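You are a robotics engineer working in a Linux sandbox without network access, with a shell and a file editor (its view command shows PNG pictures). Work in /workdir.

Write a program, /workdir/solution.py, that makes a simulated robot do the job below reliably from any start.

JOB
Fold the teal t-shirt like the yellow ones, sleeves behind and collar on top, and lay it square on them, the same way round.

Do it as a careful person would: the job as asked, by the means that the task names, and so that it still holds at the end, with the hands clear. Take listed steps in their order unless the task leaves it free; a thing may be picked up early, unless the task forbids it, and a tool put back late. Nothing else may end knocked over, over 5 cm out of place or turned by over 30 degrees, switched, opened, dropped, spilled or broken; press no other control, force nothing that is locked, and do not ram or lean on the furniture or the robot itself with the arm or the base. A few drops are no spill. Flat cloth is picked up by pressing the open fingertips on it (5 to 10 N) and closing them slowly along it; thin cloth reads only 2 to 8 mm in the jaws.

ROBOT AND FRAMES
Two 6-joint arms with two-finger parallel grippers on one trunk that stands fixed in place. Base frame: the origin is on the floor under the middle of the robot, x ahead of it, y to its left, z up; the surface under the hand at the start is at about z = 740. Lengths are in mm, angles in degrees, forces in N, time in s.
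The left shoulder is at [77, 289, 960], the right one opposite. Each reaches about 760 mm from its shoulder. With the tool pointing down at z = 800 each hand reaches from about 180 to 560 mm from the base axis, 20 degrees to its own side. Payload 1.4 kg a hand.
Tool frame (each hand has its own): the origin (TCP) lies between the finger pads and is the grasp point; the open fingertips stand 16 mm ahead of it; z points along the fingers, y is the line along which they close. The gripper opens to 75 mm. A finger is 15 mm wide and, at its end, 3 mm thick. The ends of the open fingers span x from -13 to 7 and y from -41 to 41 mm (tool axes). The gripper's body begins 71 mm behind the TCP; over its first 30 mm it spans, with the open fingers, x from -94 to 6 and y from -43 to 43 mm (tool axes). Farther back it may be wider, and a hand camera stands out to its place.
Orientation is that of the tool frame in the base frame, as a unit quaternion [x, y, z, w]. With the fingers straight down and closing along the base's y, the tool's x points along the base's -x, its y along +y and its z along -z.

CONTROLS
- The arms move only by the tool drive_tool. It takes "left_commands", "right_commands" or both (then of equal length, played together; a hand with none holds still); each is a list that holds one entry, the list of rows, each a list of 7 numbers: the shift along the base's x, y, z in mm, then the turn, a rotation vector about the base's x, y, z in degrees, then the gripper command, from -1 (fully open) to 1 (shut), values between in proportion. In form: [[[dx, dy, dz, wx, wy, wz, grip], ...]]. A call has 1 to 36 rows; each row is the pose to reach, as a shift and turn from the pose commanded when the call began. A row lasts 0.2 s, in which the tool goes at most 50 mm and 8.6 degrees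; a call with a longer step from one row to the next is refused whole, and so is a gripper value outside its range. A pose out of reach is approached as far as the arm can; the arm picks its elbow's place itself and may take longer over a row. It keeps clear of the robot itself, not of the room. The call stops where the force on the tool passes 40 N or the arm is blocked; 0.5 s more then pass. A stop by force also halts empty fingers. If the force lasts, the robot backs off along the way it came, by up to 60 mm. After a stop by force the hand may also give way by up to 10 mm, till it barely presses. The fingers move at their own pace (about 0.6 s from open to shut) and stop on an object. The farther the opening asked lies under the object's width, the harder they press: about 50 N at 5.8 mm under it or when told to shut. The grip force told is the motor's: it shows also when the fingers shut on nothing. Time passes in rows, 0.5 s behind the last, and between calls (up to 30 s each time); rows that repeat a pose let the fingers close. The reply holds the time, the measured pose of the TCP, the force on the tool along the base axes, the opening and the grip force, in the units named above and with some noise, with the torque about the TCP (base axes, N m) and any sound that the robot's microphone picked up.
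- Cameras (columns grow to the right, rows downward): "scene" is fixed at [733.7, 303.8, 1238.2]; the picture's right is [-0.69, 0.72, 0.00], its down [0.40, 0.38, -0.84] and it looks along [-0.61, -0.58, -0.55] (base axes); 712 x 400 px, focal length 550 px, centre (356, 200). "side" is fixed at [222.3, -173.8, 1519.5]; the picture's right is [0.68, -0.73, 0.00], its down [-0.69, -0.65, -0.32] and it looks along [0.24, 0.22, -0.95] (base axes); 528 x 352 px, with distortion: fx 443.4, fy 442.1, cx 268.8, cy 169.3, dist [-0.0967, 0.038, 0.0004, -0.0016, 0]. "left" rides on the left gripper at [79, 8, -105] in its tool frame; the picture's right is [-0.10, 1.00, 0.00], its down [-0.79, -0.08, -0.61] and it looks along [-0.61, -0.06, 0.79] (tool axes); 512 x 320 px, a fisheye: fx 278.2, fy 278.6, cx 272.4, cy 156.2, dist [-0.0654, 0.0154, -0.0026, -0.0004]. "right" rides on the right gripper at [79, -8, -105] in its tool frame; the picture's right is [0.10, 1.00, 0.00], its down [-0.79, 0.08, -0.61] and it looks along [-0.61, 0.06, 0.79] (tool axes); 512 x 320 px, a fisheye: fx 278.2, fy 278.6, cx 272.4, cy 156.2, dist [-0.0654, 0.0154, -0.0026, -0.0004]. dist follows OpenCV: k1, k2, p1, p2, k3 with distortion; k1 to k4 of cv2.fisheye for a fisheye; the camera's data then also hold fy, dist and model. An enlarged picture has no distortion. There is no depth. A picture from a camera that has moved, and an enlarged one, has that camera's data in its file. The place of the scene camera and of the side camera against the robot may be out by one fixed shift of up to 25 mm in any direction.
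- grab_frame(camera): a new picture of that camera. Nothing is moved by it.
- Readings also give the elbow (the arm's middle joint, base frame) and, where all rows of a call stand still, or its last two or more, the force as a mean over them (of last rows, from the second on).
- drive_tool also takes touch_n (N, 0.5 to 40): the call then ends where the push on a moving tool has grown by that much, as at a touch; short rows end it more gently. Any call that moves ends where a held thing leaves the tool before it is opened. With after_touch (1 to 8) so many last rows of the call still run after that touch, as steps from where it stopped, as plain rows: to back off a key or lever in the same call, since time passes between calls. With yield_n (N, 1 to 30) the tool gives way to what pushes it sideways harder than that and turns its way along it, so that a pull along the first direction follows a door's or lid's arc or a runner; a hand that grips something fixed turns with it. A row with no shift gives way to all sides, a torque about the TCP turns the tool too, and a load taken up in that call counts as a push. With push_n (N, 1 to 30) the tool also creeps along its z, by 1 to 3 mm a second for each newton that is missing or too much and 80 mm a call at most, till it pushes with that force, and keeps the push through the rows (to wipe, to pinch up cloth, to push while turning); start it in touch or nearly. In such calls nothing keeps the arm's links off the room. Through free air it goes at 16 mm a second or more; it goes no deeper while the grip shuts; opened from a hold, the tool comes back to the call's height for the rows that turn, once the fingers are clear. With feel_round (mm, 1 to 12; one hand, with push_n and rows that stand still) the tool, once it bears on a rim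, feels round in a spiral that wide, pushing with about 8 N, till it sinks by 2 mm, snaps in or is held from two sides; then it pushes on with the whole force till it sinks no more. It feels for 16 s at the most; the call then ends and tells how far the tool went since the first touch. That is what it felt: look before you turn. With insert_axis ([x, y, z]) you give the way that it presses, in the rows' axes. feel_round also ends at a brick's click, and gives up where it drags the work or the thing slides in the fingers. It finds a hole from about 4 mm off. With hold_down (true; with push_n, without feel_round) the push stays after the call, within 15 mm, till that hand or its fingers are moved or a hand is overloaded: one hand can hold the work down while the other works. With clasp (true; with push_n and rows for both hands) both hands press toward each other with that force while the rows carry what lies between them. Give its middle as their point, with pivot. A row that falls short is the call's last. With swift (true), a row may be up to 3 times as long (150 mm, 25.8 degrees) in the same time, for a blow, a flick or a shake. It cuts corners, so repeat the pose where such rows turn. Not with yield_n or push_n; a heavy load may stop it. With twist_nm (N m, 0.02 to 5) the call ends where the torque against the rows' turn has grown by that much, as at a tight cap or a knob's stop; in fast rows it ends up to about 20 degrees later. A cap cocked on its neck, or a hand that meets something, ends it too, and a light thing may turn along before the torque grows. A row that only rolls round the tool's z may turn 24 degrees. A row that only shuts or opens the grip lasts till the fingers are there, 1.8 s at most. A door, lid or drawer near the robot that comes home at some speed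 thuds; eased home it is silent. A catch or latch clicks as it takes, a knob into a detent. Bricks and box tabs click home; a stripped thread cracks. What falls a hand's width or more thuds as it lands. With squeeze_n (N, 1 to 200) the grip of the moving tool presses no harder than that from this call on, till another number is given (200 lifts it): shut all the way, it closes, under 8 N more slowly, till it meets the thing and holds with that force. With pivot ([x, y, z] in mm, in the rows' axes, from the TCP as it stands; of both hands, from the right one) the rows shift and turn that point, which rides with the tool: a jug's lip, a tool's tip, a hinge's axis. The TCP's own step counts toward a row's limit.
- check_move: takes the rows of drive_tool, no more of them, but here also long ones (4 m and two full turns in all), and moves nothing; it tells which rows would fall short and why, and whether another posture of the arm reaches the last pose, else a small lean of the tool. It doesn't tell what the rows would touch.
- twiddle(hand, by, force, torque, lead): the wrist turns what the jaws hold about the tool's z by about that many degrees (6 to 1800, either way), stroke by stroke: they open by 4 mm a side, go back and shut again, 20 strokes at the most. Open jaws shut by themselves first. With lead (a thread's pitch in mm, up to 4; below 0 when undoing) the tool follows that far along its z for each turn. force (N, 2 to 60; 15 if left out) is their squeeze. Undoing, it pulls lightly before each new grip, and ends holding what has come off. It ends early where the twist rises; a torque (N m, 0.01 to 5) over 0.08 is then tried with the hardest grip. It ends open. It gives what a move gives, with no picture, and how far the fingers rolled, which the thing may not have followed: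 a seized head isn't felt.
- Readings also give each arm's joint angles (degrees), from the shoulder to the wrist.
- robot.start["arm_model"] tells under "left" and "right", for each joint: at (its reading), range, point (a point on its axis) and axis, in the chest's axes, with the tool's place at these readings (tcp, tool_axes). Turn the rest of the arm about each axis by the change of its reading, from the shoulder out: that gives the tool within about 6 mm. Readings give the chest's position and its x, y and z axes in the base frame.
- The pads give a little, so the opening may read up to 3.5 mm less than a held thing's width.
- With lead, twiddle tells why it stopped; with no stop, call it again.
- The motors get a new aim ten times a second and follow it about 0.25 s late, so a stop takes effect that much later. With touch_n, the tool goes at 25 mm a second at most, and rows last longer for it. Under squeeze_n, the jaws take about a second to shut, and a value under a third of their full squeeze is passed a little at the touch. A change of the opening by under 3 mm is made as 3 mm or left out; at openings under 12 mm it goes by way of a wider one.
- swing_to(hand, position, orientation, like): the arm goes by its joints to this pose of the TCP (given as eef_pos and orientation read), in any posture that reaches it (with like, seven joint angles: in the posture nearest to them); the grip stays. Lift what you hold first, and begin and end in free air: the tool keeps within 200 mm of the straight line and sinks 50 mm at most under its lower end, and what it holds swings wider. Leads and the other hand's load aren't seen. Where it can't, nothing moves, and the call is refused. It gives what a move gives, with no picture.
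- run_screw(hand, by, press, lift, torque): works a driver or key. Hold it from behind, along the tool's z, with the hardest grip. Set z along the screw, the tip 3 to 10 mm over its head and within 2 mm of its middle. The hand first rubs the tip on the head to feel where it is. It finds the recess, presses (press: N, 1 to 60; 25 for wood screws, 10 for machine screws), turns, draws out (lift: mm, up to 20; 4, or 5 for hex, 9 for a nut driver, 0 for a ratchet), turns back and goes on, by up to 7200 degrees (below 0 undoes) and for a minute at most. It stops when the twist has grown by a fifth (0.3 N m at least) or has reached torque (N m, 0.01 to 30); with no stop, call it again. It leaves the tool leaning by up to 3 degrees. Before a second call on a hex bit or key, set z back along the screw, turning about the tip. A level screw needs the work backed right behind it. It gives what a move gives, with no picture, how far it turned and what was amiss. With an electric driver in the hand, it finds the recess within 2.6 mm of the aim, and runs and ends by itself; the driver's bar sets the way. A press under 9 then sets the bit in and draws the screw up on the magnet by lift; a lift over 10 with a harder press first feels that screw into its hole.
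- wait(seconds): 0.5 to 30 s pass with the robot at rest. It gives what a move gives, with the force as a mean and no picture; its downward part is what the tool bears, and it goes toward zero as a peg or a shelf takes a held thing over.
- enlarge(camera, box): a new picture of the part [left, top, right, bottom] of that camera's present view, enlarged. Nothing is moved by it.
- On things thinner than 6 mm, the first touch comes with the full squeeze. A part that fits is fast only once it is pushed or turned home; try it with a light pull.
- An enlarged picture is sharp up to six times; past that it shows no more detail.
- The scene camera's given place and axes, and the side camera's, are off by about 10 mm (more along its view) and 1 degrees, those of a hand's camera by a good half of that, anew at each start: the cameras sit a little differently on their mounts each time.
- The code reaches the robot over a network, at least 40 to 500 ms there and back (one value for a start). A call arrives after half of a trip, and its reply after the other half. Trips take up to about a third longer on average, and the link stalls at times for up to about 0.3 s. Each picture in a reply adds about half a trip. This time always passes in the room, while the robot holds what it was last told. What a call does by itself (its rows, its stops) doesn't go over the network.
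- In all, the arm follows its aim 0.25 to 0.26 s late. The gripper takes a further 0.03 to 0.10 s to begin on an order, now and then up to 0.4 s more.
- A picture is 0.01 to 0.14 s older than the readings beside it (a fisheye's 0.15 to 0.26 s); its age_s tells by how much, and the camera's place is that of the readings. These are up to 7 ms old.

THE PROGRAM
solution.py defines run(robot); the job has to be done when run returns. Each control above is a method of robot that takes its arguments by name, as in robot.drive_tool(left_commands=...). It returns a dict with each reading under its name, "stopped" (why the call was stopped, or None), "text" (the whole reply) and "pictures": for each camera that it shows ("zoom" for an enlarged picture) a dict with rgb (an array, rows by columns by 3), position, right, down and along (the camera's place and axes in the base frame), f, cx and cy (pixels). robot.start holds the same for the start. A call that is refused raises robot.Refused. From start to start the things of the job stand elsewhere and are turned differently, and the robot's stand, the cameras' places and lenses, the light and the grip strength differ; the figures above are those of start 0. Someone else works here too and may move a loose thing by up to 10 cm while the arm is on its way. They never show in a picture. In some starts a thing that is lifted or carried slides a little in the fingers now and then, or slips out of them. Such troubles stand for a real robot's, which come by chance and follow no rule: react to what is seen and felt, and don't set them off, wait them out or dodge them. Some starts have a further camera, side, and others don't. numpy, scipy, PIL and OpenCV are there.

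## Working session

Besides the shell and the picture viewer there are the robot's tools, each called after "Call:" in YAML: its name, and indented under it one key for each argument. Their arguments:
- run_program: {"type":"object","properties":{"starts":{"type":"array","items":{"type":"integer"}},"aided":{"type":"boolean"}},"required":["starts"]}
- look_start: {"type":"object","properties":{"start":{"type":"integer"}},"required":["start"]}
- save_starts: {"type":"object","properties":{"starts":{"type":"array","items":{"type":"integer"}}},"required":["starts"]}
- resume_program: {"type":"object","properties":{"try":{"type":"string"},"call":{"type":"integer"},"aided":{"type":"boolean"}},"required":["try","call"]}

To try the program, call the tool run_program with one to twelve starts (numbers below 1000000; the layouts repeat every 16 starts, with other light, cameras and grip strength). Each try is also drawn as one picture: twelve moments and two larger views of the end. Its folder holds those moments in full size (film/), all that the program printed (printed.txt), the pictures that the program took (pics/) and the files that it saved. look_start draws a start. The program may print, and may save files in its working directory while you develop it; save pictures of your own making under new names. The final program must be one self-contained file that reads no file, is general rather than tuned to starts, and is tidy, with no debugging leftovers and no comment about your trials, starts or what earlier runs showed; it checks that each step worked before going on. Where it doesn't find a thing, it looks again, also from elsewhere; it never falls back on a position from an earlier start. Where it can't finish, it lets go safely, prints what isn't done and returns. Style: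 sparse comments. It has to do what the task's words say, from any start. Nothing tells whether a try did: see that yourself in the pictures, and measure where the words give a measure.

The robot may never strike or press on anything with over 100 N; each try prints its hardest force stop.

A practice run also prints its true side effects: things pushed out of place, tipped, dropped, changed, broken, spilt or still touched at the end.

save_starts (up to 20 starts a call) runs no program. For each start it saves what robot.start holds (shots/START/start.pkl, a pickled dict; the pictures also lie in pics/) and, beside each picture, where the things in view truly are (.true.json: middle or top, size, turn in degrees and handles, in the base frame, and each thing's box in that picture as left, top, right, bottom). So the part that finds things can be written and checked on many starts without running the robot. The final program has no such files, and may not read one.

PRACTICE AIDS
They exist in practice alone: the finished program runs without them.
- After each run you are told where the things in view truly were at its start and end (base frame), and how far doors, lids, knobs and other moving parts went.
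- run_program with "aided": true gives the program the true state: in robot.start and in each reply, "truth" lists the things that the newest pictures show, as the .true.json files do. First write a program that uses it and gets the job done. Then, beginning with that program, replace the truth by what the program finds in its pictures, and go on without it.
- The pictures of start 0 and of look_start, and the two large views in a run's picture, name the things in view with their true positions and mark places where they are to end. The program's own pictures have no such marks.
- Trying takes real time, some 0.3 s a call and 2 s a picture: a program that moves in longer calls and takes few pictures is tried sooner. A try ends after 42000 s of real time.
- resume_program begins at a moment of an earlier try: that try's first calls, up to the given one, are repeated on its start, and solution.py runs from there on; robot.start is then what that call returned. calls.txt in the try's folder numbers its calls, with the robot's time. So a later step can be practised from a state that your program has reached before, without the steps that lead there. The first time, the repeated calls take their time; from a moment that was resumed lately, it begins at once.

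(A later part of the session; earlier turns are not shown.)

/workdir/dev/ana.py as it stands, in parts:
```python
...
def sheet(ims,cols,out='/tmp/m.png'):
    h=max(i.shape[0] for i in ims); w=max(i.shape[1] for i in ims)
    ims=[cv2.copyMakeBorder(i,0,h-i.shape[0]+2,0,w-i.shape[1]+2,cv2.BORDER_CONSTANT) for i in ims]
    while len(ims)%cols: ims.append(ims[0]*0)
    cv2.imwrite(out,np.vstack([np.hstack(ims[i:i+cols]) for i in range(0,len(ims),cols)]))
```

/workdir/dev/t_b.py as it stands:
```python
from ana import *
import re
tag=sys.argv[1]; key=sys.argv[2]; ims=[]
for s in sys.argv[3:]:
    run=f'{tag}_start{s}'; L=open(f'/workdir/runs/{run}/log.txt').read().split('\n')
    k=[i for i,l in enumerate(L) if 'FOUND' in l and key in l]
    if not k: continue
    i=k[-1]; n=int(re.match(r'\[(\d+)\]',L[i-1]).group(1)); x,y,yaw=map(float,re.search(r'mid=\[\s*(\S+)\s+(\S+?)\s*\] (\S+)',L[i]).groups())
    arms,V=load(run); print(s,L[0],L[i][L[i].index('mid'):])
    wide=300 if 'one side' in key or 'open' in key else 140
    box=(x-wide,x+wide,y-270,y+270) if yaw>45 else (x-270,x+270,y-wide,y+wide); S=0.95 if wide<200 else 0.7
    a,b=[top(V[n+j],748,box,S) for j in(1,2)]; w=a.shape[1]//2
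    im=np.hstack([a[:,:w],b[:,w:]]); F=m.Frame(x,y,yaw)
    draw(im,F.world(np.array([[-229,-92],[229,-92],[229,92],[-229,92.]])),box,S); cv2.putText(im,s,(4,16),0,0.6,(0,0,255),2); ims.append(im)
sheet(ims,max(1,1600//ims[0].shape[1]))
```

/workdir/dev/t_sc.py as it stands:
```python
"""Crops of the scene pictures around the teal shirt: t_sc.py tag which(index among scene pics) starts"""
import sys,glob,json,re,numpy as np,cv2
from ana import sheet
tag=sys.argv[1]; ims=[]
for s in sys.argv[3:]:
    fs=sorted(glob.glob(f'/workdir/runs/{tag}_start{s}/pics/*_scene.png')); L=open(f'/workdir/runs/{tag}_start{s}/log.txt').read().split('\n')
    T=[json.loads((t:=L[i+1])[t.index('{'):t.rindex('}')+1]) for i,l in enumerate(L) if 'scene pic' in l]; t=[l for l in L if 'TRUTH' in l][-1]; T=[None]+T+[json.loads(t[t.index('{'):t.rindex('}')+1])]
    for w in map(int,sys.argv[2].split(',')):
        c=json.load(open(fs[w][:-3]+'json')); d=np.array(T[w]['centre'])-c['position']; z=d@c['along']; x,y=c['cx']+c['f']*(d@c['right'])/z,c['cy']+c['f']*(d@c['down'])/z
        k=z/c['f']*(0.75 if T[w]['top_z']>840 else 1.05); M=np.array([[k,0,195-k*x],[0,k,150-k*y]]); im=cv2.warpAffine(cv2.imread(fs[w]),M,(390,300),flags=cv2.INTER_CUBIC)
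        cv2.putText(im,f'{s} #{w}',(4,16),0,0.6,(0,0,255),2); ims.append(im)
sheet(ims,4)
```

Call:
run_program:
  starts: [18,0,7,12,5,3,10,15,34,9,4,13]
  aided: true

```text
start 18: the program ran to its end; ended at 214 s after 126 calls; force stops 0; side effects: none; picture: runs/015_start18/film.png
truly, at the start (base frame, mm): teal t-shirt middle [524.0, 85.0, 742.0], its own corners (two of the hem, then the upper outer ends) [[292.0, 252.0, 742.0], [293.0, -81.0, 742.0], [639.0, -167.0, 743.0], [639.0, 338.0, 743.0]], the middle of its top edge [727.0, 85.0, 742.0], 100% lying open; folded yellow t-shirt middle [411.0, -293.0, 771.0], turned -84.0 degrees; folded yellow t-shirt middle [423.0, -285.0, 750.0], turned -87.0 degrees; wooden tray middle [453.0, 525.0, 752.0], turned -90.0 degrees
truly, at the end (base frame, mm): teal t-shirt middle [407.0, -299.0, 791.0], its own corners (two of the hem, then the upper outer ends) [[495.0, -258.0, 791.0], [491.0, -333.0, 791.0], [471.0, -261.0, 795.0], [450.0, -328.0, 790.0]], the middle of its top edge [524.0, -290.0, 780.0], 30% lying open; folded yellow t-shirt middle [407.0, -288.0, 771.0], turned -84.0 degrees; folded yellow t-shirt middle [418.0, -282.0, 750.0], turned -84.0 degrees; wooden tray middle [453.0, 525.0, 752.0], turned -90.0 degrees

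start 0: the program ran to its end; ended at 238 s after 140 calls; force stops 0; side effects: none; picture: runs/015_start0/film.png
truly, at the start (base frame, mm): teal t-shirt middle [474.0, -65.0, 742.0], its own corners (two of the hem, then the upper outer ends) [[243.0, 102.0, 742.0], [243.0, -231.0, 742.0], [589.0, -317.0, 743.0], [589.0, 187.0, 743.0]], the middle of its top edge [677.0, -65.0, 742.0], 100% lying open; folded yellow t-shirt middle [394.0, -444.0, 771.0], turned -85.0 degrees; folded yellow t-shirt middle [407.0, -436.0, 750.0], turned -88.0 degrees; wooden tray middle [403.0, 375.0, 752.0], turned -90.0 degrees
truly, at the end (base frame, mm): teal t-shirt middle [410.0, -432.0, 793.0], its own corners (two of the hem, then the upper outer ends) [[515.0, -378.0, 787.0], [494.0, -462.0, 790.0], [461.0, -390.0, 796.0], [454.0, -466.0, 791.0]], the middle of its top edge [523.0, -419.0, 783.0], 29% lying open; folded yellow t-shirt middle [409.0, -430.0, 771.0], turned -87.0 degrees; wooden tray middle [403.0, 375.0, 752.0], turned -90.0 degrees; folded yellow t-shirt middle [421.0, -425.0, 750.0], turned -87.0 degrees

start 7: the program ran to its end; ended at 239 s after 120 calls; force stops 0; side effects: none; picture: runs/015_start7/film.png
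truly, at the start (base frame, mm): teal t-shirt middle [424.0, 85.0, 742.0], its own corners (two of the hem, then the upper outer ends) [[193.0, 252.0, 742.0], [193.0, -81.0, 742.0], [539.0, -167.0, 743.0], [539.0, 337.0, 743.0]], the middle of its top edge [627.0, 85.0, 742.0], 100% lying open; folded yellow t-shirt middle [306.0, -248.0, 771.0], turned -93.0 degrees; folded yellow t-shirt middle [316.0, -248.0, 750.0], turned -95.0 degrees; wooden tray middle [353.0, 525.0, 752.0], turned -90.0 degrees
truly, at the end (base frame, mm): teal t-shirt middle [313.0, -283.0, 792.0], its own corners (two of the hem, then the upper outer ends) [[400.0, -221.0, 791.0], [399.0, -311.0, 792.0], [384.0, -264.0, 789.0], [366.0, -306.0, 790.0]], the middle of its top edge [425.0, -303.0, 783.0], 31% lying open; folded yellow t-shirt middle [320.0, -272.0, 771.0], turned -88.0 degrees; folded yellow t-shirt middle [331.0, -270.0, 750.0], turned -89.0 degrees; wooden tray middle [353.0, 525.0, 752.0], turned -90.0 degrees

start 12: the program ran to its end; ended at 192 s after 112 calls; force stops 0; side effects: none; picture: runs/015_start12/film.png
truly, at the start (base frame, mm): teal t-shirt middle [474.0, 35.0, 742.0], its own corners (two of the hem, then the upper outer ends) [[242.0, 202.0, 742.0], [243.0, -131.0, 742.0], [589.0, -217.0, 743.0], [589.0, 288.0, 743.0]], the middle of its top edge [677.0, 35.0, 742.0], 100% lying open; folded yellow t-shirt middle [399.0, -347.0, 771.0], turned -89.0 degrees; folded yellow t-shirt middle [409.0, -343.0, 750.0], turned -92.0 degrees; wooden tray middle [403.0, 475.0, 752.0], turned -90.0 degrees
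truly, at the end (base frame, mm): teal t-shirt middle [389.0, -339.0, 793.0], its own corners (two of the hem, then the upper outer ends) [[487.0, -295.0, 788.0], [493.0, -363.0, 788.0], [432.0, -278.0, 795.0], [431.0, -383.0, 791.0]], the middle of its top edge [498.0, -354.0, 789.0], 27% lying open; folded yellow t-shirt middle [388.0, -341.0, 771.0], turned -88.0 degrees; folded yellow t-shirt middle [400.0, -338.0, 750.0], turned -89.0 degrees; wooden tray middle [403.0, 475.0, 752.0], turned -90.0 degrees

start 5: the program ran to its end; ended at 228 s after 126 calls; force stops 0; side effects: none; picture: runs/015_start5/film.png
truly, at the start (base frame, mm): teal t-shirt middle [524.0, 85.0, 742.0], its own corners (two of the hem, then the upper outer ends) [[293.0, 252.0, 742.0], [293.0, -81.0, 742.0], [639.0, -167.0, 743.0], [639.0, 337.0, 743.0]], the middle of its top edge [727.0, 85.0, 742.0], 100% lying open; wooden tray middle [453.0, 525.0, 752.0], turned -90.0 degrees; folded yellow t-shirt middle [523.0, -301.0, 771.0], turned -88.0 degrees; folded yellow t-shirt middle [533.0, -297.0, 750.0], turned -91.0 degrees
truly, at the end (base frame, mm): teal t-shirt middle [530.0, -294.0, 792.0], its own corners (two of the hem, then the upper outer ends) [[612.0, -257.0, 791.0], [610.0, -324.0, 791.0], [589.0, -243.0, 796.0], [588.0, -323.0, 791.0]], the middle of its top edge [646.0, -305.0, 774.0], 30% lying open; folded yellow t-shirt middle [526.0, -295.0, 771.0], turned -90.0 degrees; folded yellow t-shirt middle [538.0, -295.0, 750.0], turned -92.0 degrees; wooden tray middle [453.0, 525.0, 752.0], turned -90.0 degrees

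start 3: the program ran to its end; ended at 289 s after 162 calls; force stops 0; side effects: none; picture: runs/015_start3/film.png
truly, at the start (base frame, mm): teal t-shirt middle [474.0, -15.0, 742.0], its own corners (two of the hem, then the upper outer ends) [[243.0, 152.0, 742.0], [243.0, -181.0, 742.0], [589.0, -267.0, 743.0], [589.0, 237.0, 743.0]], the middle of its top edge [677.0, -15.0, 742.0], 100% lying open; folded yellow t-shirt middle [341.0, -395.0, 771.0], turned -86.0 degrees; folded yellow t-shirt middle [353.0, -388.0, 750.0], turned -88.0 degrees; wooden tray middle [403.0, 425.0, 752.0], turned -90.0 degrees
truly, at the end (base frame, mm): teal t-shirt middle [320.0, -409.0, 793.0], its own corners (two of the hem, then the upper outer ends) [[422.0, -347.0, 793.0], [427.0, -426.0, 792.0], [382.0, -369.0, 790.0], [356.0, -417.0, 789.0]], the middle of its top edge [427.0, -411.0, 793.0], 29% lying open; folded yellow t-shirt middle [328.0, -401.0, 771.0], turned -82.0 degrees; folded yellow t-shirt middle [339.0, -393.0, 750.0], turned -83.0 degrees; wooden tray middle [403.0, 425.0, 752.0], turned -90.0 degrees

start 10: the program ran to its end; ended at 256 s after 128 calls; force stops 0; side effects: none; picture: runs/015_start10/film.png
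truly, at the start (base frame, mm): teal t-shirt middle [424.0, 85.0, 742.0], its own corners (two of the hem, then the upper outer ends) [[193.0, 252.0, 742.0], [193.0, -81.0, 742.0], [539.0, -167.0, 743.0], [539.0, 337.0, 743.0]], the middle of its top edge [627.0, 85.0, 742.0], 100% lying open; folded yellow t-shirt middle [322.0, -283.0, 771.0], turned -90.0 degrees; folded yellow t-shirt middle [332.0, -280.0, 750.0], turned -92.0 degrees; wooden tray middle [353.0, 525.0, 752.0], turned -90.0 degrees
truly, at the end (base frame, mm): teal t-shirt middle [325.0, -301.0, 792.0], its own corners (two of the hem, then the upper outer ends) [[418.0, -237.0, 789.0], [427.0, -339.0, 794.0], [375.0, -262.0, 791.0], [380.0, -317.0, 788.0]], the middle of its top edge [437.0, -311.0, 786.0], 30% lying open; folded yellow t-shirt middle [328.0, -300.0, 771.0], turned -87.0 degrees; folded yellow t-shirt middle [340.0, -296.0, 750.0], turned -87.0 degrees; wooden tray middle [353.0, 525.0, 752.0], turned -90.0 degrees

start 15: the program ran to its end; ended at 211 s after 133 calls; force stops 0; side effects: none; picture: runs/015_start15/film.png
truly, at the start (base frame, mm): teal t-shirt middle [474.0, 35.0, 742.0], its own corners (two of the hem, then the upper outer ends) [[242.0, 202.0, 742.0], [243.0, -131.0, 742.0], [589.0, -217.0, 743.0], [589.0, 288.0, 743.0]], the middle of its top edge [677.0, 35.0, 742.0], 100% lying open; wooden tray middle [403.0, 475.0, 752.0], turned -90.0 degrees; folded yellow t-shirt middle [356.0, -334.0, 771.0], turned -81.0 degrees; folded yellow t-shirt middle [368.0, -323.0, 750.0], turned -83.0 degrees
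truly, at the end (base frame, mm): teal t-shirt middle [357.0, -346.0, 793.0], its own corners (two of the hem, then the upper outer ends) [[455.0, -287.0, 788.0], [453.0, -360.0, 791.0], [412.0, -300.0, 795.0], [399.0, -384.0, 791.0]], the middle of its top edge [465.0, -325.0, 787.0], 28% lying open; folded yellow t-shirt middle [359.0, -336.0, 771.0], turned -79.0 degrees; folded yellow t-shirt middle [370.0, -328.0, 750.0], turned -79.0 degrees; wooden tray middle [403.0, 475.0, 752.0], turned -90.0 degrees

start 34: the program ran to its end; ended at 261 s after 154 calls; force stops 0; side effects: none; picture: runs/015_start34/film.png
truly, at the start (base frame, mm): teal t-shirt middle [524.0, 85.0, 742.0], its own corners (two of the hem, then the upper outer ends) [[292.0, 252.0, 742.0], [293.0, -81.0, 742.0], [639.0, -167.0, 743.0], [639.0, 338.0, 743.0]], the middle of its top edge [727.0, 85.0, 742.0], 100% lying open; folded yellow t-shirt middle [411.0, -293.0, 771.0], turned -84.0 degrees; folded yellow t-shirt middle [423.0, -285.0, 750.0], turned -87.0 degrees; wooden tray middle [453.0, 525.0, 752.0], turned -90.0 degrees
truly, at the end (base frame, mm): teal t-shirt middle [408.0, -313.0, 791.0], its own corners (two of the hem, then the upper outer ends) [[493.0, -232.0, 791.0], [499.0, -352.0, 790.0], [467.0, -269.0, 789.0], [457.0, -293.0, 787.0]], the middle of its top edge [523.0, -304.0, 781.0], 32% lying open; folded yellow t-shirt middle [406.0, -304.0, 771.0], turned -81.0 degrees; folded yellow t-shirt middle [417.0, -295.0, 750.0], turned -81.0 degrees; wooden tray middle [453.0, 525.0, 752.0], turned -90.0 degrees

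start 9: the program ran to its end; ended at 326 s after 157 calls; force stops 0; side effects: none; picture: runs/015_start9/film.png
truly, at the start (base frame, mm): teal t-shirt middle [474.0, -65.0, 742.0], its own corners (two of the hem, then the upper outer ends) [[243.0, 102.0, 742.0], [243.0, -231.0, 742.0], [589.0, -317.0, 743.0], [589.0, 187.0, 743.0]], the middle of its top edge [677.0, -65.0, 742.0], 100% lying open; folded yellow t-shirt middle [359.0, -445.0, 771.0], turned -91.0 degrees; folded yellow t-shirt middle [369.0, -443.0, 750.0], turned -93.0 degrees; wooden tray middle [403.0, 375.0, 752.0], turned -90.0 degrees
truly, at the end (base frame, mm): teal t-shirt middle [368.0, -448.0, 791.0], its own corners (two of the hem, then the upper outer ends) [[463.0, -397.0, 792.0], [460.0, -483.0, 796.0], [423.0, -417.0, 792.0], [418.0, -454.0, 787.0]], the middle of its top edge [480.0, -460.0, 785.0], 31% lying open; folded yellow t-shirt middle [374.0, -444.0, 771.0], turned -91.0 degrees; wooden tray middle [403.0, 375.0, 752.0], turned -90.0 degrees; folded yellow t-shirt middle [384.0, -443.0, 750.0], turned -91.0 degrees

start 4: the program ran to its end; ended at 336 s after 158 calls; force stops 0; side effects: none; picture: runs/015_start4/film.png
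truly, at the start (base frame, mm): teal t-shirt middle [424.0, -15.0, 742.0], its own corners (two of the hem, then the upper outer ends) [[192.0, 152.0, 742.0], [193.0, -181.0, 742.0], [539.0, -267.0, 743.0], [539.0, 238.0, 743.0]], the middle of its top edge [627.0, -15.0, 742.0], 100% lying open; folded yellow t-shirt middle [332.0, -368.0, 771.0], turned -85.0 degrees; folded yellow t-shirt middle [344.0, -361.0, 750.0], turned -87.0 degrees; wooden tray middle [353.0, 425.0, 752.0], turned -90.0 degrees
truly, at the end (base frame, mm): teal t-shirt middle [327.0, -389.0, 792.0], its own corners (two of the hem, then the upper outer ends) [[414.0, -349.0, 789.0], [414.0, -417.0, 791.0], [388.0, -358.0, 792.0], [385.0, -400.0, 788.0]], the middle of its top edge [442.0, -390.0, 783.0], 31% lying open; folded yellow t-shirt middle [330.0, -388.0, 771.0], turned -87.0 degrees; folded yellow t-shirt middle [342.0, -383.0, 750.0], turned -87.0 degrees; wooden tray middle [353.0, 425.0, 752.0], turned -90.0 degrees

start 13: the program ran to its end; ended at 229 s after 127 calls; force stops 0; side effects: none; picture: runs/015_start13/film.png
truly, at the start (base frame, mm): teal t-shirt middle [474.0, 35.0, 742.0], its own corners (two of the hem, then the upper outer ends) [[242.0, 202.0, 742.0], [243.0, -131.0, 742.0], [589.0, -217.0, 743.0], [589.0, 288.0, 743.0]], the middle of its top edge [677.0, 35.0, 742.0], 100% lying open; folded yellow t-shirt middle [381.0, -324.0, 771.0], turned -79.0 degrees; folded yellow t-shirt middle [392.0, -312.0, 750.0], turned -82.0 degrees; wooden tray middle [403.0, 475.0, 752.0], turned -90.0 degrees
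truly, at the end (base frame, mm): teal t-shirt middle [374.0, -330.0, 792.0], its own corners (two of the hem, then the upper outer ends) [[458.0, -254.0, 791.0], [469.0, -330.0, 791.0], [419.0, -277.0, 794.0], [414.0, -347.0, 791.0]], the middle of its top edge [486.0, -319.0, 785.0], 29% lying open; folded yellow t-shirt middle [376.0, -324.0, 771.0], turned -77.0 degrees; folded yellow t-shirt middle [385.0, -315.0, 750.0], turned -77.0 degrees; wooden tray middle [403.0, 475.0, 752.0], turned -90.0 degrees
```

```bash
cd /workdir/dev; S="18 0 7 12 5 3 10 15 34 9 4 13"; python3 t_g.py 015 $S; OMP_NUM_THREADS=1 python3 t_b.py 015 "narrowed" $S >/dev/null; cp /tmp/m.png /tmp/m1.png; OMP_NUM_THREADS=1 python3 t_s2.py 015 $S | sed 's/{.*}//'
```

```text
18  | dn-13 L 83, 86, 80 hem  39,-153 slL 339, -30, 1 z20 | dn  2 L 87, 97, 91 R 91,100,105 hem  33, -22 slL 334, -23, 1 slR 369,  38, 5 z22 | dn -6 L 90,102, 90 R 86,100, 96 hem  37, -14 slL 333, -21, 1 slR 371,  39, 5 z21
0   | dn-17 L 82, 76, 87 hem  57,-156 slL 345, -64, 1 z22 | dn -1 L 86, 90, 89 R 85, 98,103 hem  52, -12 slL 347, -56, 1 slR 368,  40, 5 z25 | dn -3 L 94, 84, 87 R 84, 99,102 hem  39, -16 slL 348, -57, 1 slR 368,  38, 5 z24
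7   | dn -3 L 90, 96, 95 hem  51,-159 slL 350, -39, 1 z25 | dn -1 L104,106,103 R 82, 87, 97 hem  58, -17 slL 348, -27, 1 slR 360,  59, 5 z22 | dn -3 L105,108,109 R 78, 88, 91 hem  52, -14 slL 348, -29, 1 slR 359,  58, 5 z21
12  | dn -9 L 82, 87, 92 hem  33,-156 slL 358, -45, 1 z20 | dn -4 L 84, 87, 90 R 90, 84, 88 hem  36, -16 slL 360, -46, 1 slR 356,  67, 5 z24 | dn-13 L 83, 90, 91 R 80, 82, 86 hem  28,   1 slL 357, -45, 1 slR 357,  69, 5 z22
5   | dn-10 L 81, 86, 91 hem  30,-155 slL 354, -47, 3 z23 | dn -1 L 89,100,101 R 93, 87, 96 hem  36, -16 slL 353, -30, 1 slR 366,  64, 6 z24 | dn -4 L 91,101,105 R 85, 90, 90 hem  37, -12 slL 353, -33, 1 slR 365,  61, 5 z23
3   | dn-13 L 86, 87, 84 hem  59,-154 slL 339, -42, 1 z26 | dn-14 L 85, 88, 81 R 97, 95,109 hem  74,  -1 slL 339, -31, 1 slR 363,  68, 5 z29 | dn-36 L 84, 83, 69 R 84,106,114 hem  82,  22 slL 335, -27, 1 slR 366,  72, 5 z25
10  | dn -6 L 78, 86, 97 hem  27,-156 slL 364, -32, 1 z28 | dn -2 L 94, 95,103 R 93, 92, 98 hem  47, -21 slL 360, -29, 1 slR 357,  61, 5 z23 | dn-11 L 85, 99,103 R 85, 93, 89 hem  34, -10 slL 357, -28, 1 slR 358,  63, 5 z21
15  | dn-15 L 77, 77, 74 hem  26,-159 slL 349, -67, 1 z22 | dn  3 L 85, 81, 83 R 90, 95,105 hem  33, -19 slL 351, -63, 1 slR 370,  49, 5 z25 | dn -5 L 77, 81, 85 R 80, 97, 95 hem  20, -21 slL 352, -64, 2 slR 369,  49, 5 z28
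34  | dn-14 L 83, 95, 93 hem  61,-152 slL 342, -28, 1 z25 | dn  1 L 96,107,102 R 99, 97,110 hem  69, -22 slL 338, -12, 1 slR 367,  45, 6 z26 | dn -8 L108,113,108 R 92, 93, 95 hem  80, -20 slL 340, -11, 1 slR 363,  47, 6 z23
9   | dn -0 L 93, 98, 98 hem  43,-166 slL 351, -32, 1 z22 | dn  3 L 99,109,107 R 96, 93,101 hem  55, -24 slL 351, -18, 1 slR 358,  40, 5 z23 | dn -1 L 99,113,108 R 82, 93, 93 hem  50, -20 slL 350, -20, 1 slR 357,  40, 5 z21
4   | dn -0 L 89, 92,101 hem  31,-163 slL 356, -34, 1 z21 | dn  1 L 87,100,110 R 83, 89, 98 hem  33, -17 slL 361, -22, 1 slR 368,  36, 5 z26 | dn -5 L 76,101,113 R 70, 89, 96 hem  15,  -6 slL 361, -23, 1 slR 363,  38, 5 z29
13  | dn -9 L 91, 94, 98 hem  58,-156 slL 353, -20, 9 z21 | dn  0 L 94,102,108 R 87, 88, 91 hem  56, -15 slL 355, -21, 2 slR 364,  65, 5 z24 | dn -2 L 93,108,111 R 78, 88, 79 hem  47, -13 slL 353, -22, 2 slR 363,  63, 5 z25
18  pile [ 407. -114.] 4.0 est [-1, -2] 1 centre [-1, -11] neck [117, -14] 780 corners [[91, 21], [78, -54], [67, 20], [39, -44]] top 809 upper=[11. -4. -3.] match=0.84
0  pile [ 383. -147.] 4.0 est [0, -2] 1 centre [1, -2] neck [114, 3] 783 corners [[108, 45], [83, -38], [54, 36], [42, -39]] top 818 upper=[ 9.  2. -0.] match=0.81
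7  pile [ 339. -107.] -13.0 est [-1, 0] 1 centre [-6, -10] neck [105, -33] 783 corners [[82, 50], [79, -40], [65, 7], [46, -34]] top 823 upper=[ 3. -4. -3.] match=0.70
12  pile [ 413. -117.] -2.0 est [0, -2] 2 centre [1, 2] neck [110, -15] 789 corners [[100, 44], [104, -24], [46, 62], [43, -43]] top 819 upper=[ 8. -1. -1.] match=0.83
5  pile [454. -84.] 19.0 est [2, -4] 1 centre [4, 1] neck [121, -10] 774 corners [[86, 38], [84, -29], [63, 52], [62, -28]] top 813 upper=[ 5. -1. -1.] match=0.89
3  pile [ 366. -118.] -4.0 est [-2, -2] 2 centre [-10, -7] neck [97, -22] 793 corners [[100, 42], [94, -37], [56, 25], [25, -19]] top 823 upper=[ 1. -3. -2.] match=0.79
10  pile [ 354. -112.] -10.0 est [1, 0] 2 centre [-3, -1] neck [108, -16] 786 corners [[92, 59], [97, -43], [48, 36], [51, -19]] top 819 upper=[10. -4. -2.] match=0.67
15  pile [ 362. -114.] -1.0 est [-2, -5] 2 centre [-4, -9] neck [106, -8] 787 corners [[103, 31], [88, -40], [59, 26], [31, -54]] top 814 upper=[ 0. -4. -2.] match=0.98
34  pile [ 404. -104.] 4.0 est [-1, -1] 1 centre [1, -8] neck [116, -18] 781 corners [[97, 57], [84, -62], [66, 25], [52, 2]] top 815 upper=[ 9. -3. -1.] match=0.56
9  pile [ 378. -151.] -2.0 est [-1, -1] 0 centre [-7, -3] neck [106, -15] 785 corners [[88, 48], [86, -37], [48, 28], [43, -9]] top 816 upper=[ 9.  0. -1.] match=0.71
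4  pile [ 367. -123.] -7.0 est [2, 0] 1 centre [-3, 0] neck [111, -10] 783 corners [[86, 34], [82, -34], [60, 28], [54, -15]] top 817 upper=[ 9. -0. -2.] match=0.74
13  pile [ 369. -120.] 5.0 est [0, -3] 2 centre [-4, -6] neck [108, -19] 786 corners [[95, 50], [89, -27], [52, 37], [32, -32]] top 817 upper=[ 7. -0. -1.] match=0.81
```

View /tmp/m.png

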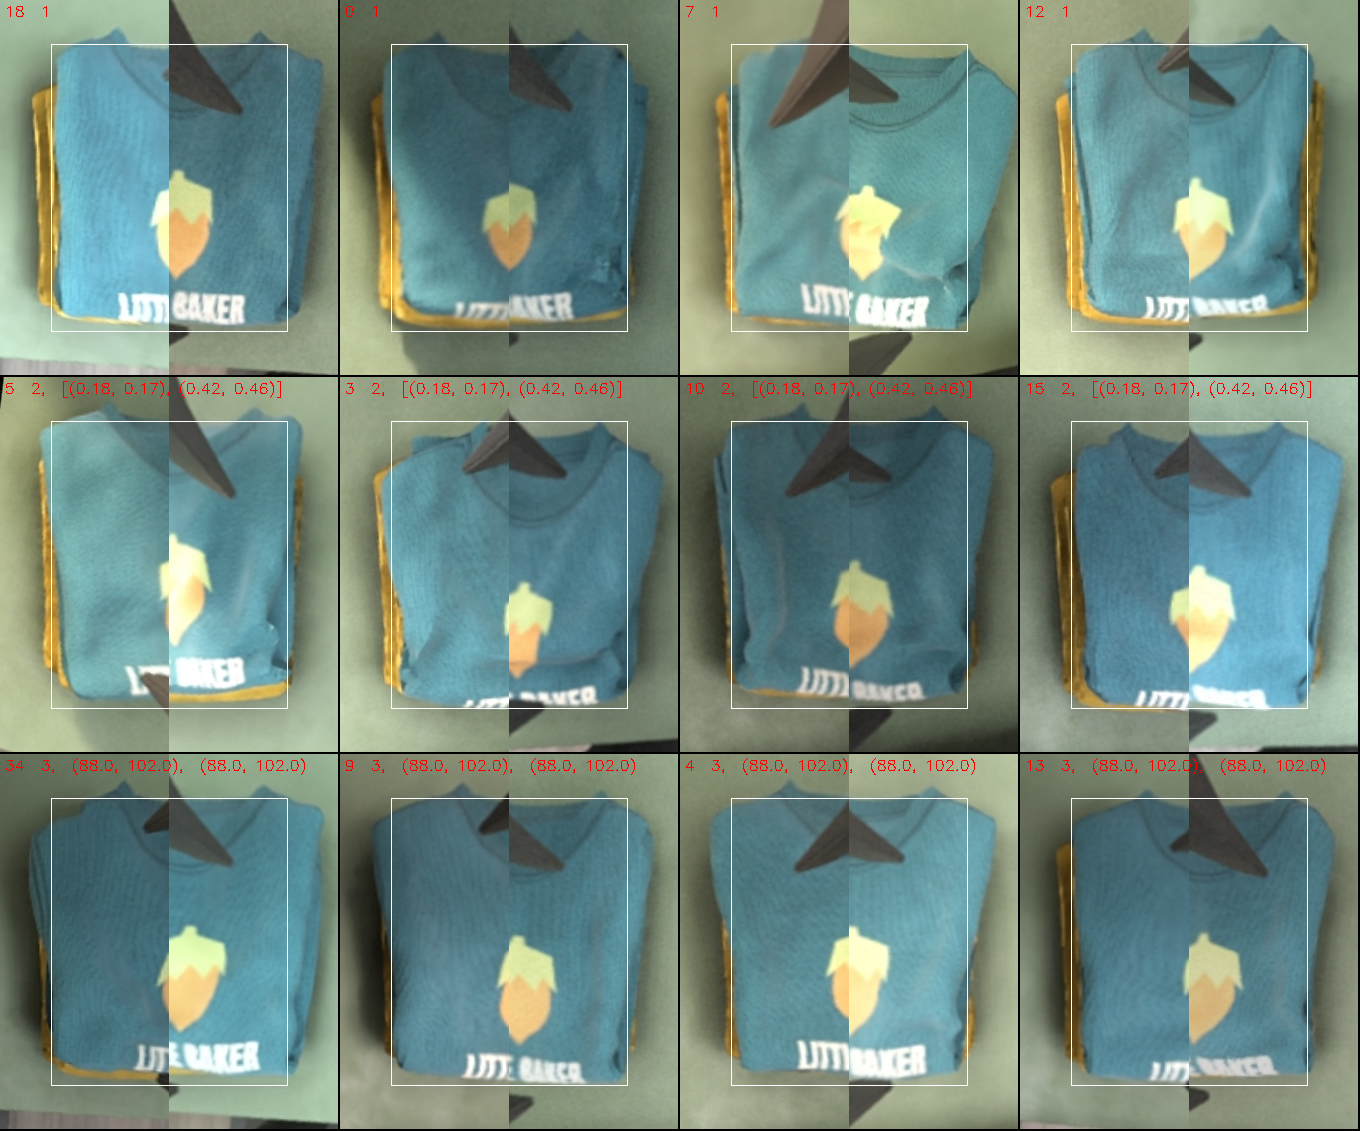

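View /tmp/m1.png

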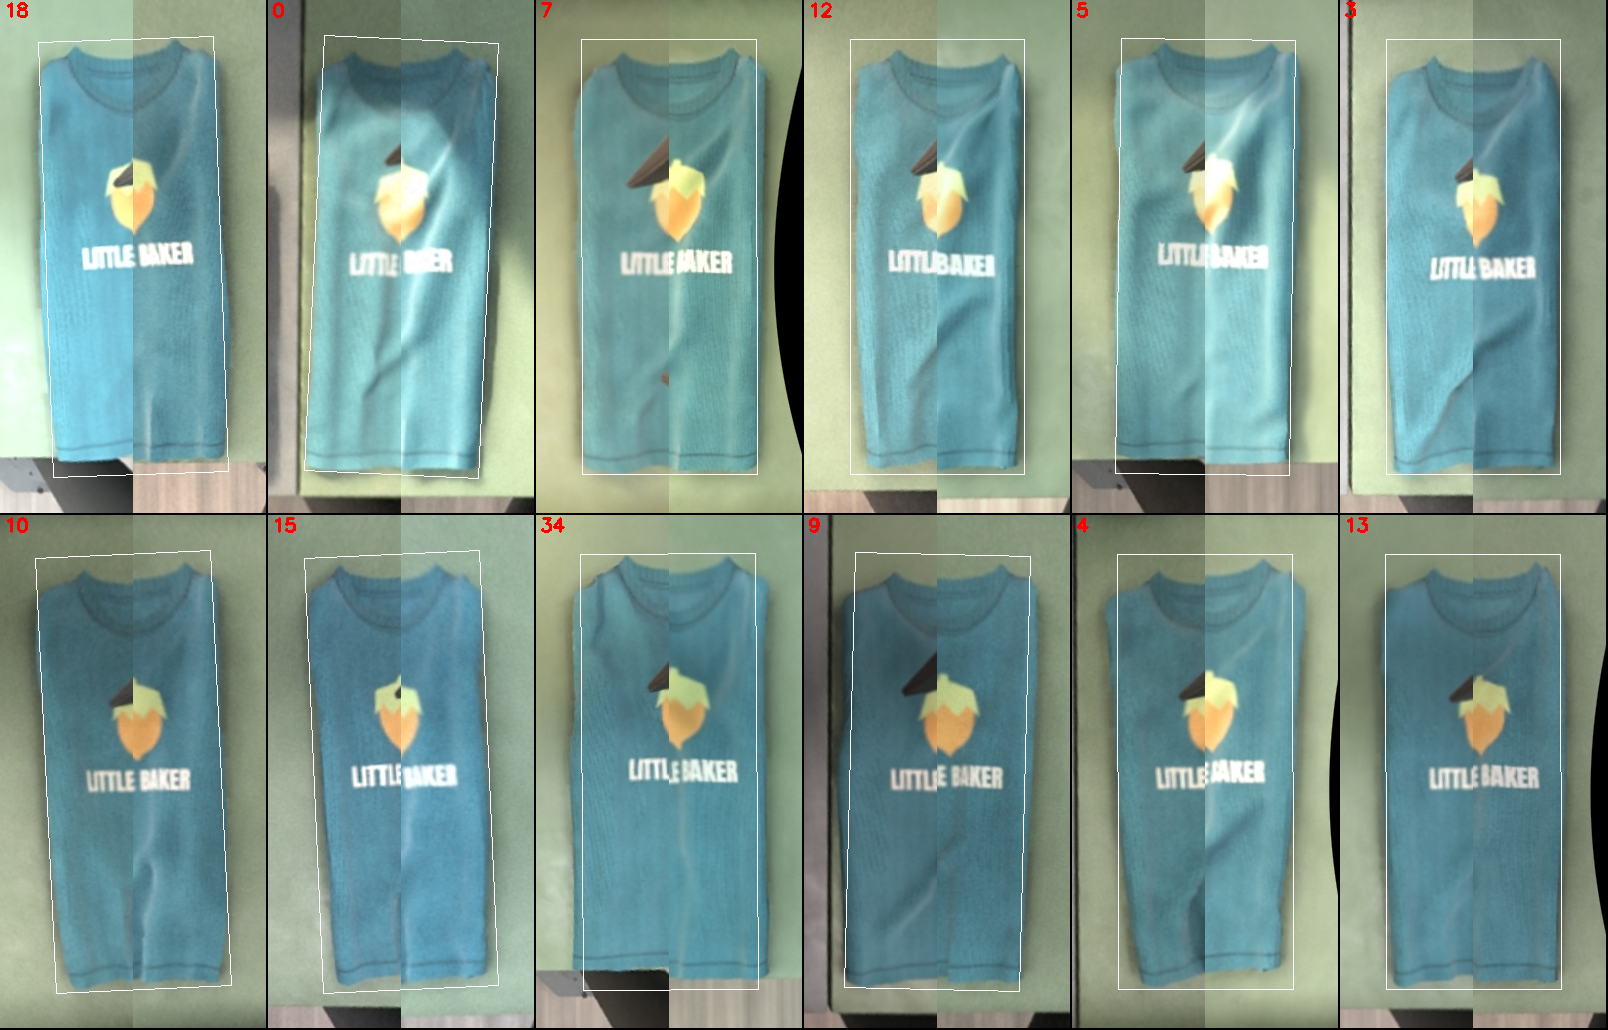

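```bash
cd /workdir/dev; OMP_NUM_THREADS=1 python3 t_sc.py 015 5,6 18 0 7 12 5 3 10 13; for s in 18 0 7 12 5 3 10 15 34 9 4 13; do echo "$s $(grep 'pinch<lay\|carry<' ../runs/015_start$s/log.txt | sed 's/.*real=[0-9]* //; s/F=\[[^]]*\]//g; s/[lr] \[[^]]*\] //g; s/ //g' | tr '\n' ' ')"; done
```

```text
18 |e=[2,-3,3]w=7.0|e=[0,5,6]w=7.0 |e=[0,-4,6]w=6.5|e=[0,-1,-10]w=6.8 |e=[1,0,-4]w=6.8|e=[0,-1,-4]w=6.8 |e=[3,2,0]w=6.5|e=[0,-2,-1]w=6.8 
0 |e=[2,-1,1]w=7.3|e=[1,2,3]w=8.0 |e=[0,-5,8]w=7.3|e=[0,-2,-8]w=7.3 |e=[0,-2,-3]w=5.2|e=[4,-1,0]w=7.3 |e=[4,1,3]w=5.2|e=[2,-2,-1]w=7.3 
7 |e=[0,-2,3]w=7.0|e=[1,4,7]w=7.5 |e=[1,-1,6]w=6.5|e=[-4,-1,-9]w=7.2 |e=[3,0,-4]w=6.5|e=[4,-1,3]w=7.2 |e=[6,-3,3]w=6.5|e=[3,-1,0]w=7.2 
12 |e=[2,-4,3]w=8.4|e=[-1,4,5]w=7.3 |e=[1,-5,8]w=7.7|e=[0,-2,-8]w=4.4 |e=[2,-4,-3]w=7.7|e=[3,-2,-1]w=4.4 |e=[6,0,5]w=7.7|e=[2,-1,-1]w=4.4 
5 |e=[1,-2,2]w=7.8|e=[0,3,5]w=7.8 |e=[2,-7,8]w=7.5|e=[6,-4,5]w=7.3 |e=[2,1,-6]w=7.5|e=[5,2,-3]w=7.3 |e=[4,4,1]w=7.5|e=[2,0,2]w=7.3 
3 |e=[2,-1,1]w=7.9|e=[-1,4,6]w=5.9 |e=[0,-4,7]w=7.3|e=[-5,-3,-12]w=5.3 |e=[1,0,-5]w=7.3|e=[1,-1,-2]w=5.3 |e=[2,2,2]w=7.3|e=[1,-2,-1]w=5.3 
10 |e=[0,-2,2]w=7.7|e=[-1,0,2]w=6.8 |e=[-2,-3,4]w=7.2|e=[-3,-2,-6]w=6.5 |e=[0,-1,-6]w=7.2|e=[3,-1,1]w=6.5 |e=[3,1,2]w=7.1|e=[3,-1,0]w=6.5 
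15 |e=[0,-1,-1]w=6.5|e=[1,3,4]w=7.0 |e=[0,-4,6]w=6.1|e=[-3,-3,-12]w=6.8 |e=[2,-3,-3]w=6.1|e=[3,-2,0]w=6.8 |e=[4,1,2]w=6.1|e=[-1,-2,-2]w=6.8 
34 |e=[4,-3,3]w=7.7|e=[2,5,6]w=7.7 |e=[0,-2,7]w=7.3|e=[0,-2,-9]w=7.5 |e=[1,-1,-4]w=7.3|e=[3,-1,-1]w=7.5 |e=[4,3,2]w=7.3|e=[3,-2,0]w=7.5 
9 |e=[2,-4,3]w=7.4|e=[1,3,4]w=7.0 |e=[0,-1,5]w=7.1|e=[-4,-2,-12]w=6.7 |e=[1,-1,-3]w=7.1|e=[1,-1,2]w=6.6 |e=[3,1,3]w=7.1|e=[1,0,1]w=6.6 
4 |e=[0,-3,2]w=7.7|e=[2,4,5]w=6.0 |e=[2,-4,6]w=7.2|e=[-7,-2,-13]w=5.8 |e=[-2,2,-7]w=7.2|e=[2,0,-2]w=5.8 |e=[4,0,3]w=7.2|e=[2,0,-1]w=5.8 
13 |e=[2,-1,3]w=7.3|e=[1,4,7]w=7.3 |e=[-2,-4,6]w=7.0|e=[-4,-3,-11]w=7.0 |e=[1,-2,-3]w=7.0|e=[1,1,-1]w=7.0 |e=[3,3,0]w=7.0|e=[-1,-1,-1]w=7.0 
```

View /tmp/m.png

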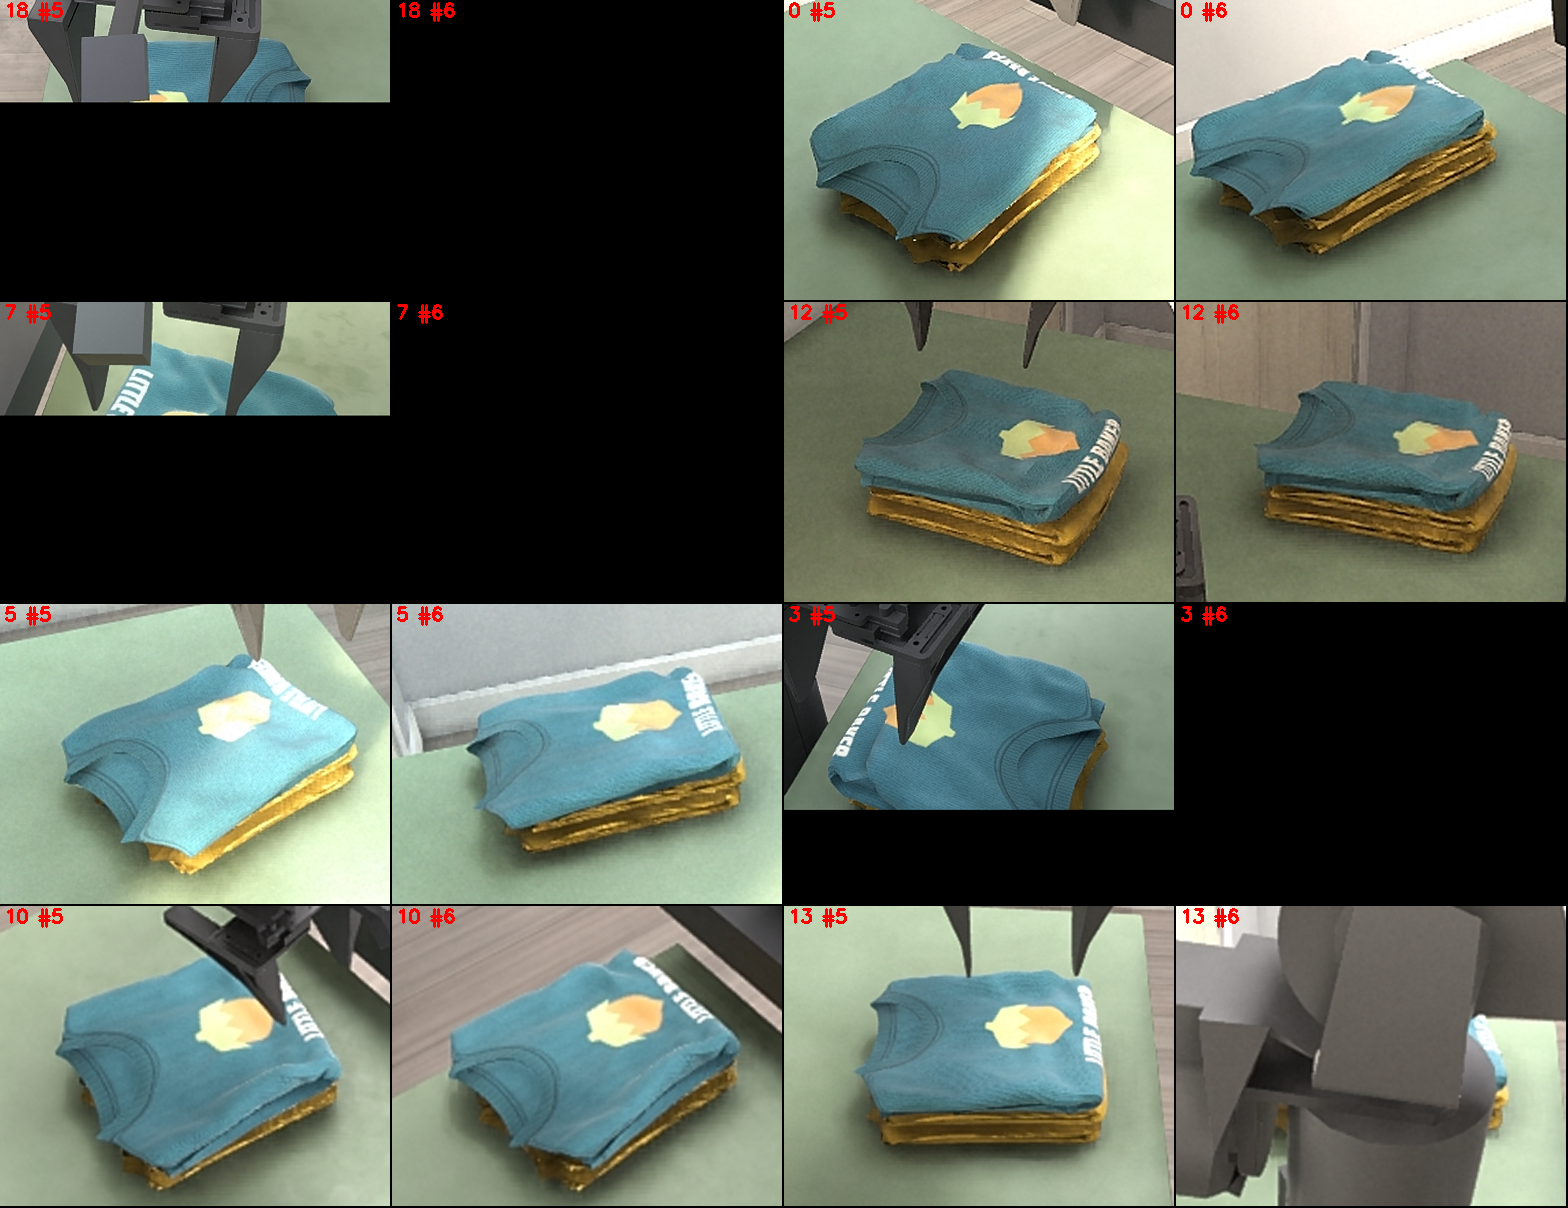

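```bash
cd /workdir/dev; cat > t_h.py <<'E'
import sys,glob,re,cv2,numpy as np
from ana import sheet
ims=[]
for s in sys.argv[3:]:
    d=f'/workdir/runs/{sys.argv[1]}_start{s}'; sc=sorted(glob.glob(d+'/pics/*_scene.png')); R=sorted(glob.glob(d+'/pics/*_right.png'))
    for w in map(int,sys.argv[2].split(',')):
        n=int(sc[w].split('/')[-1][:3]); f=[r for r in R if int(r.split('/')[-1][:3])>=n][0]
        im=cv2.imread(f)[40:320,60:460].copy(); cv2.putText(im,f'{s} {w}',(4,16),0,0.6,(0,0,255),2); ims.append(im)
sheet(ims,4)
E
python3 t_h.py 014 3,5,6,7 14 15 6 2
```

```text
(no output)
```

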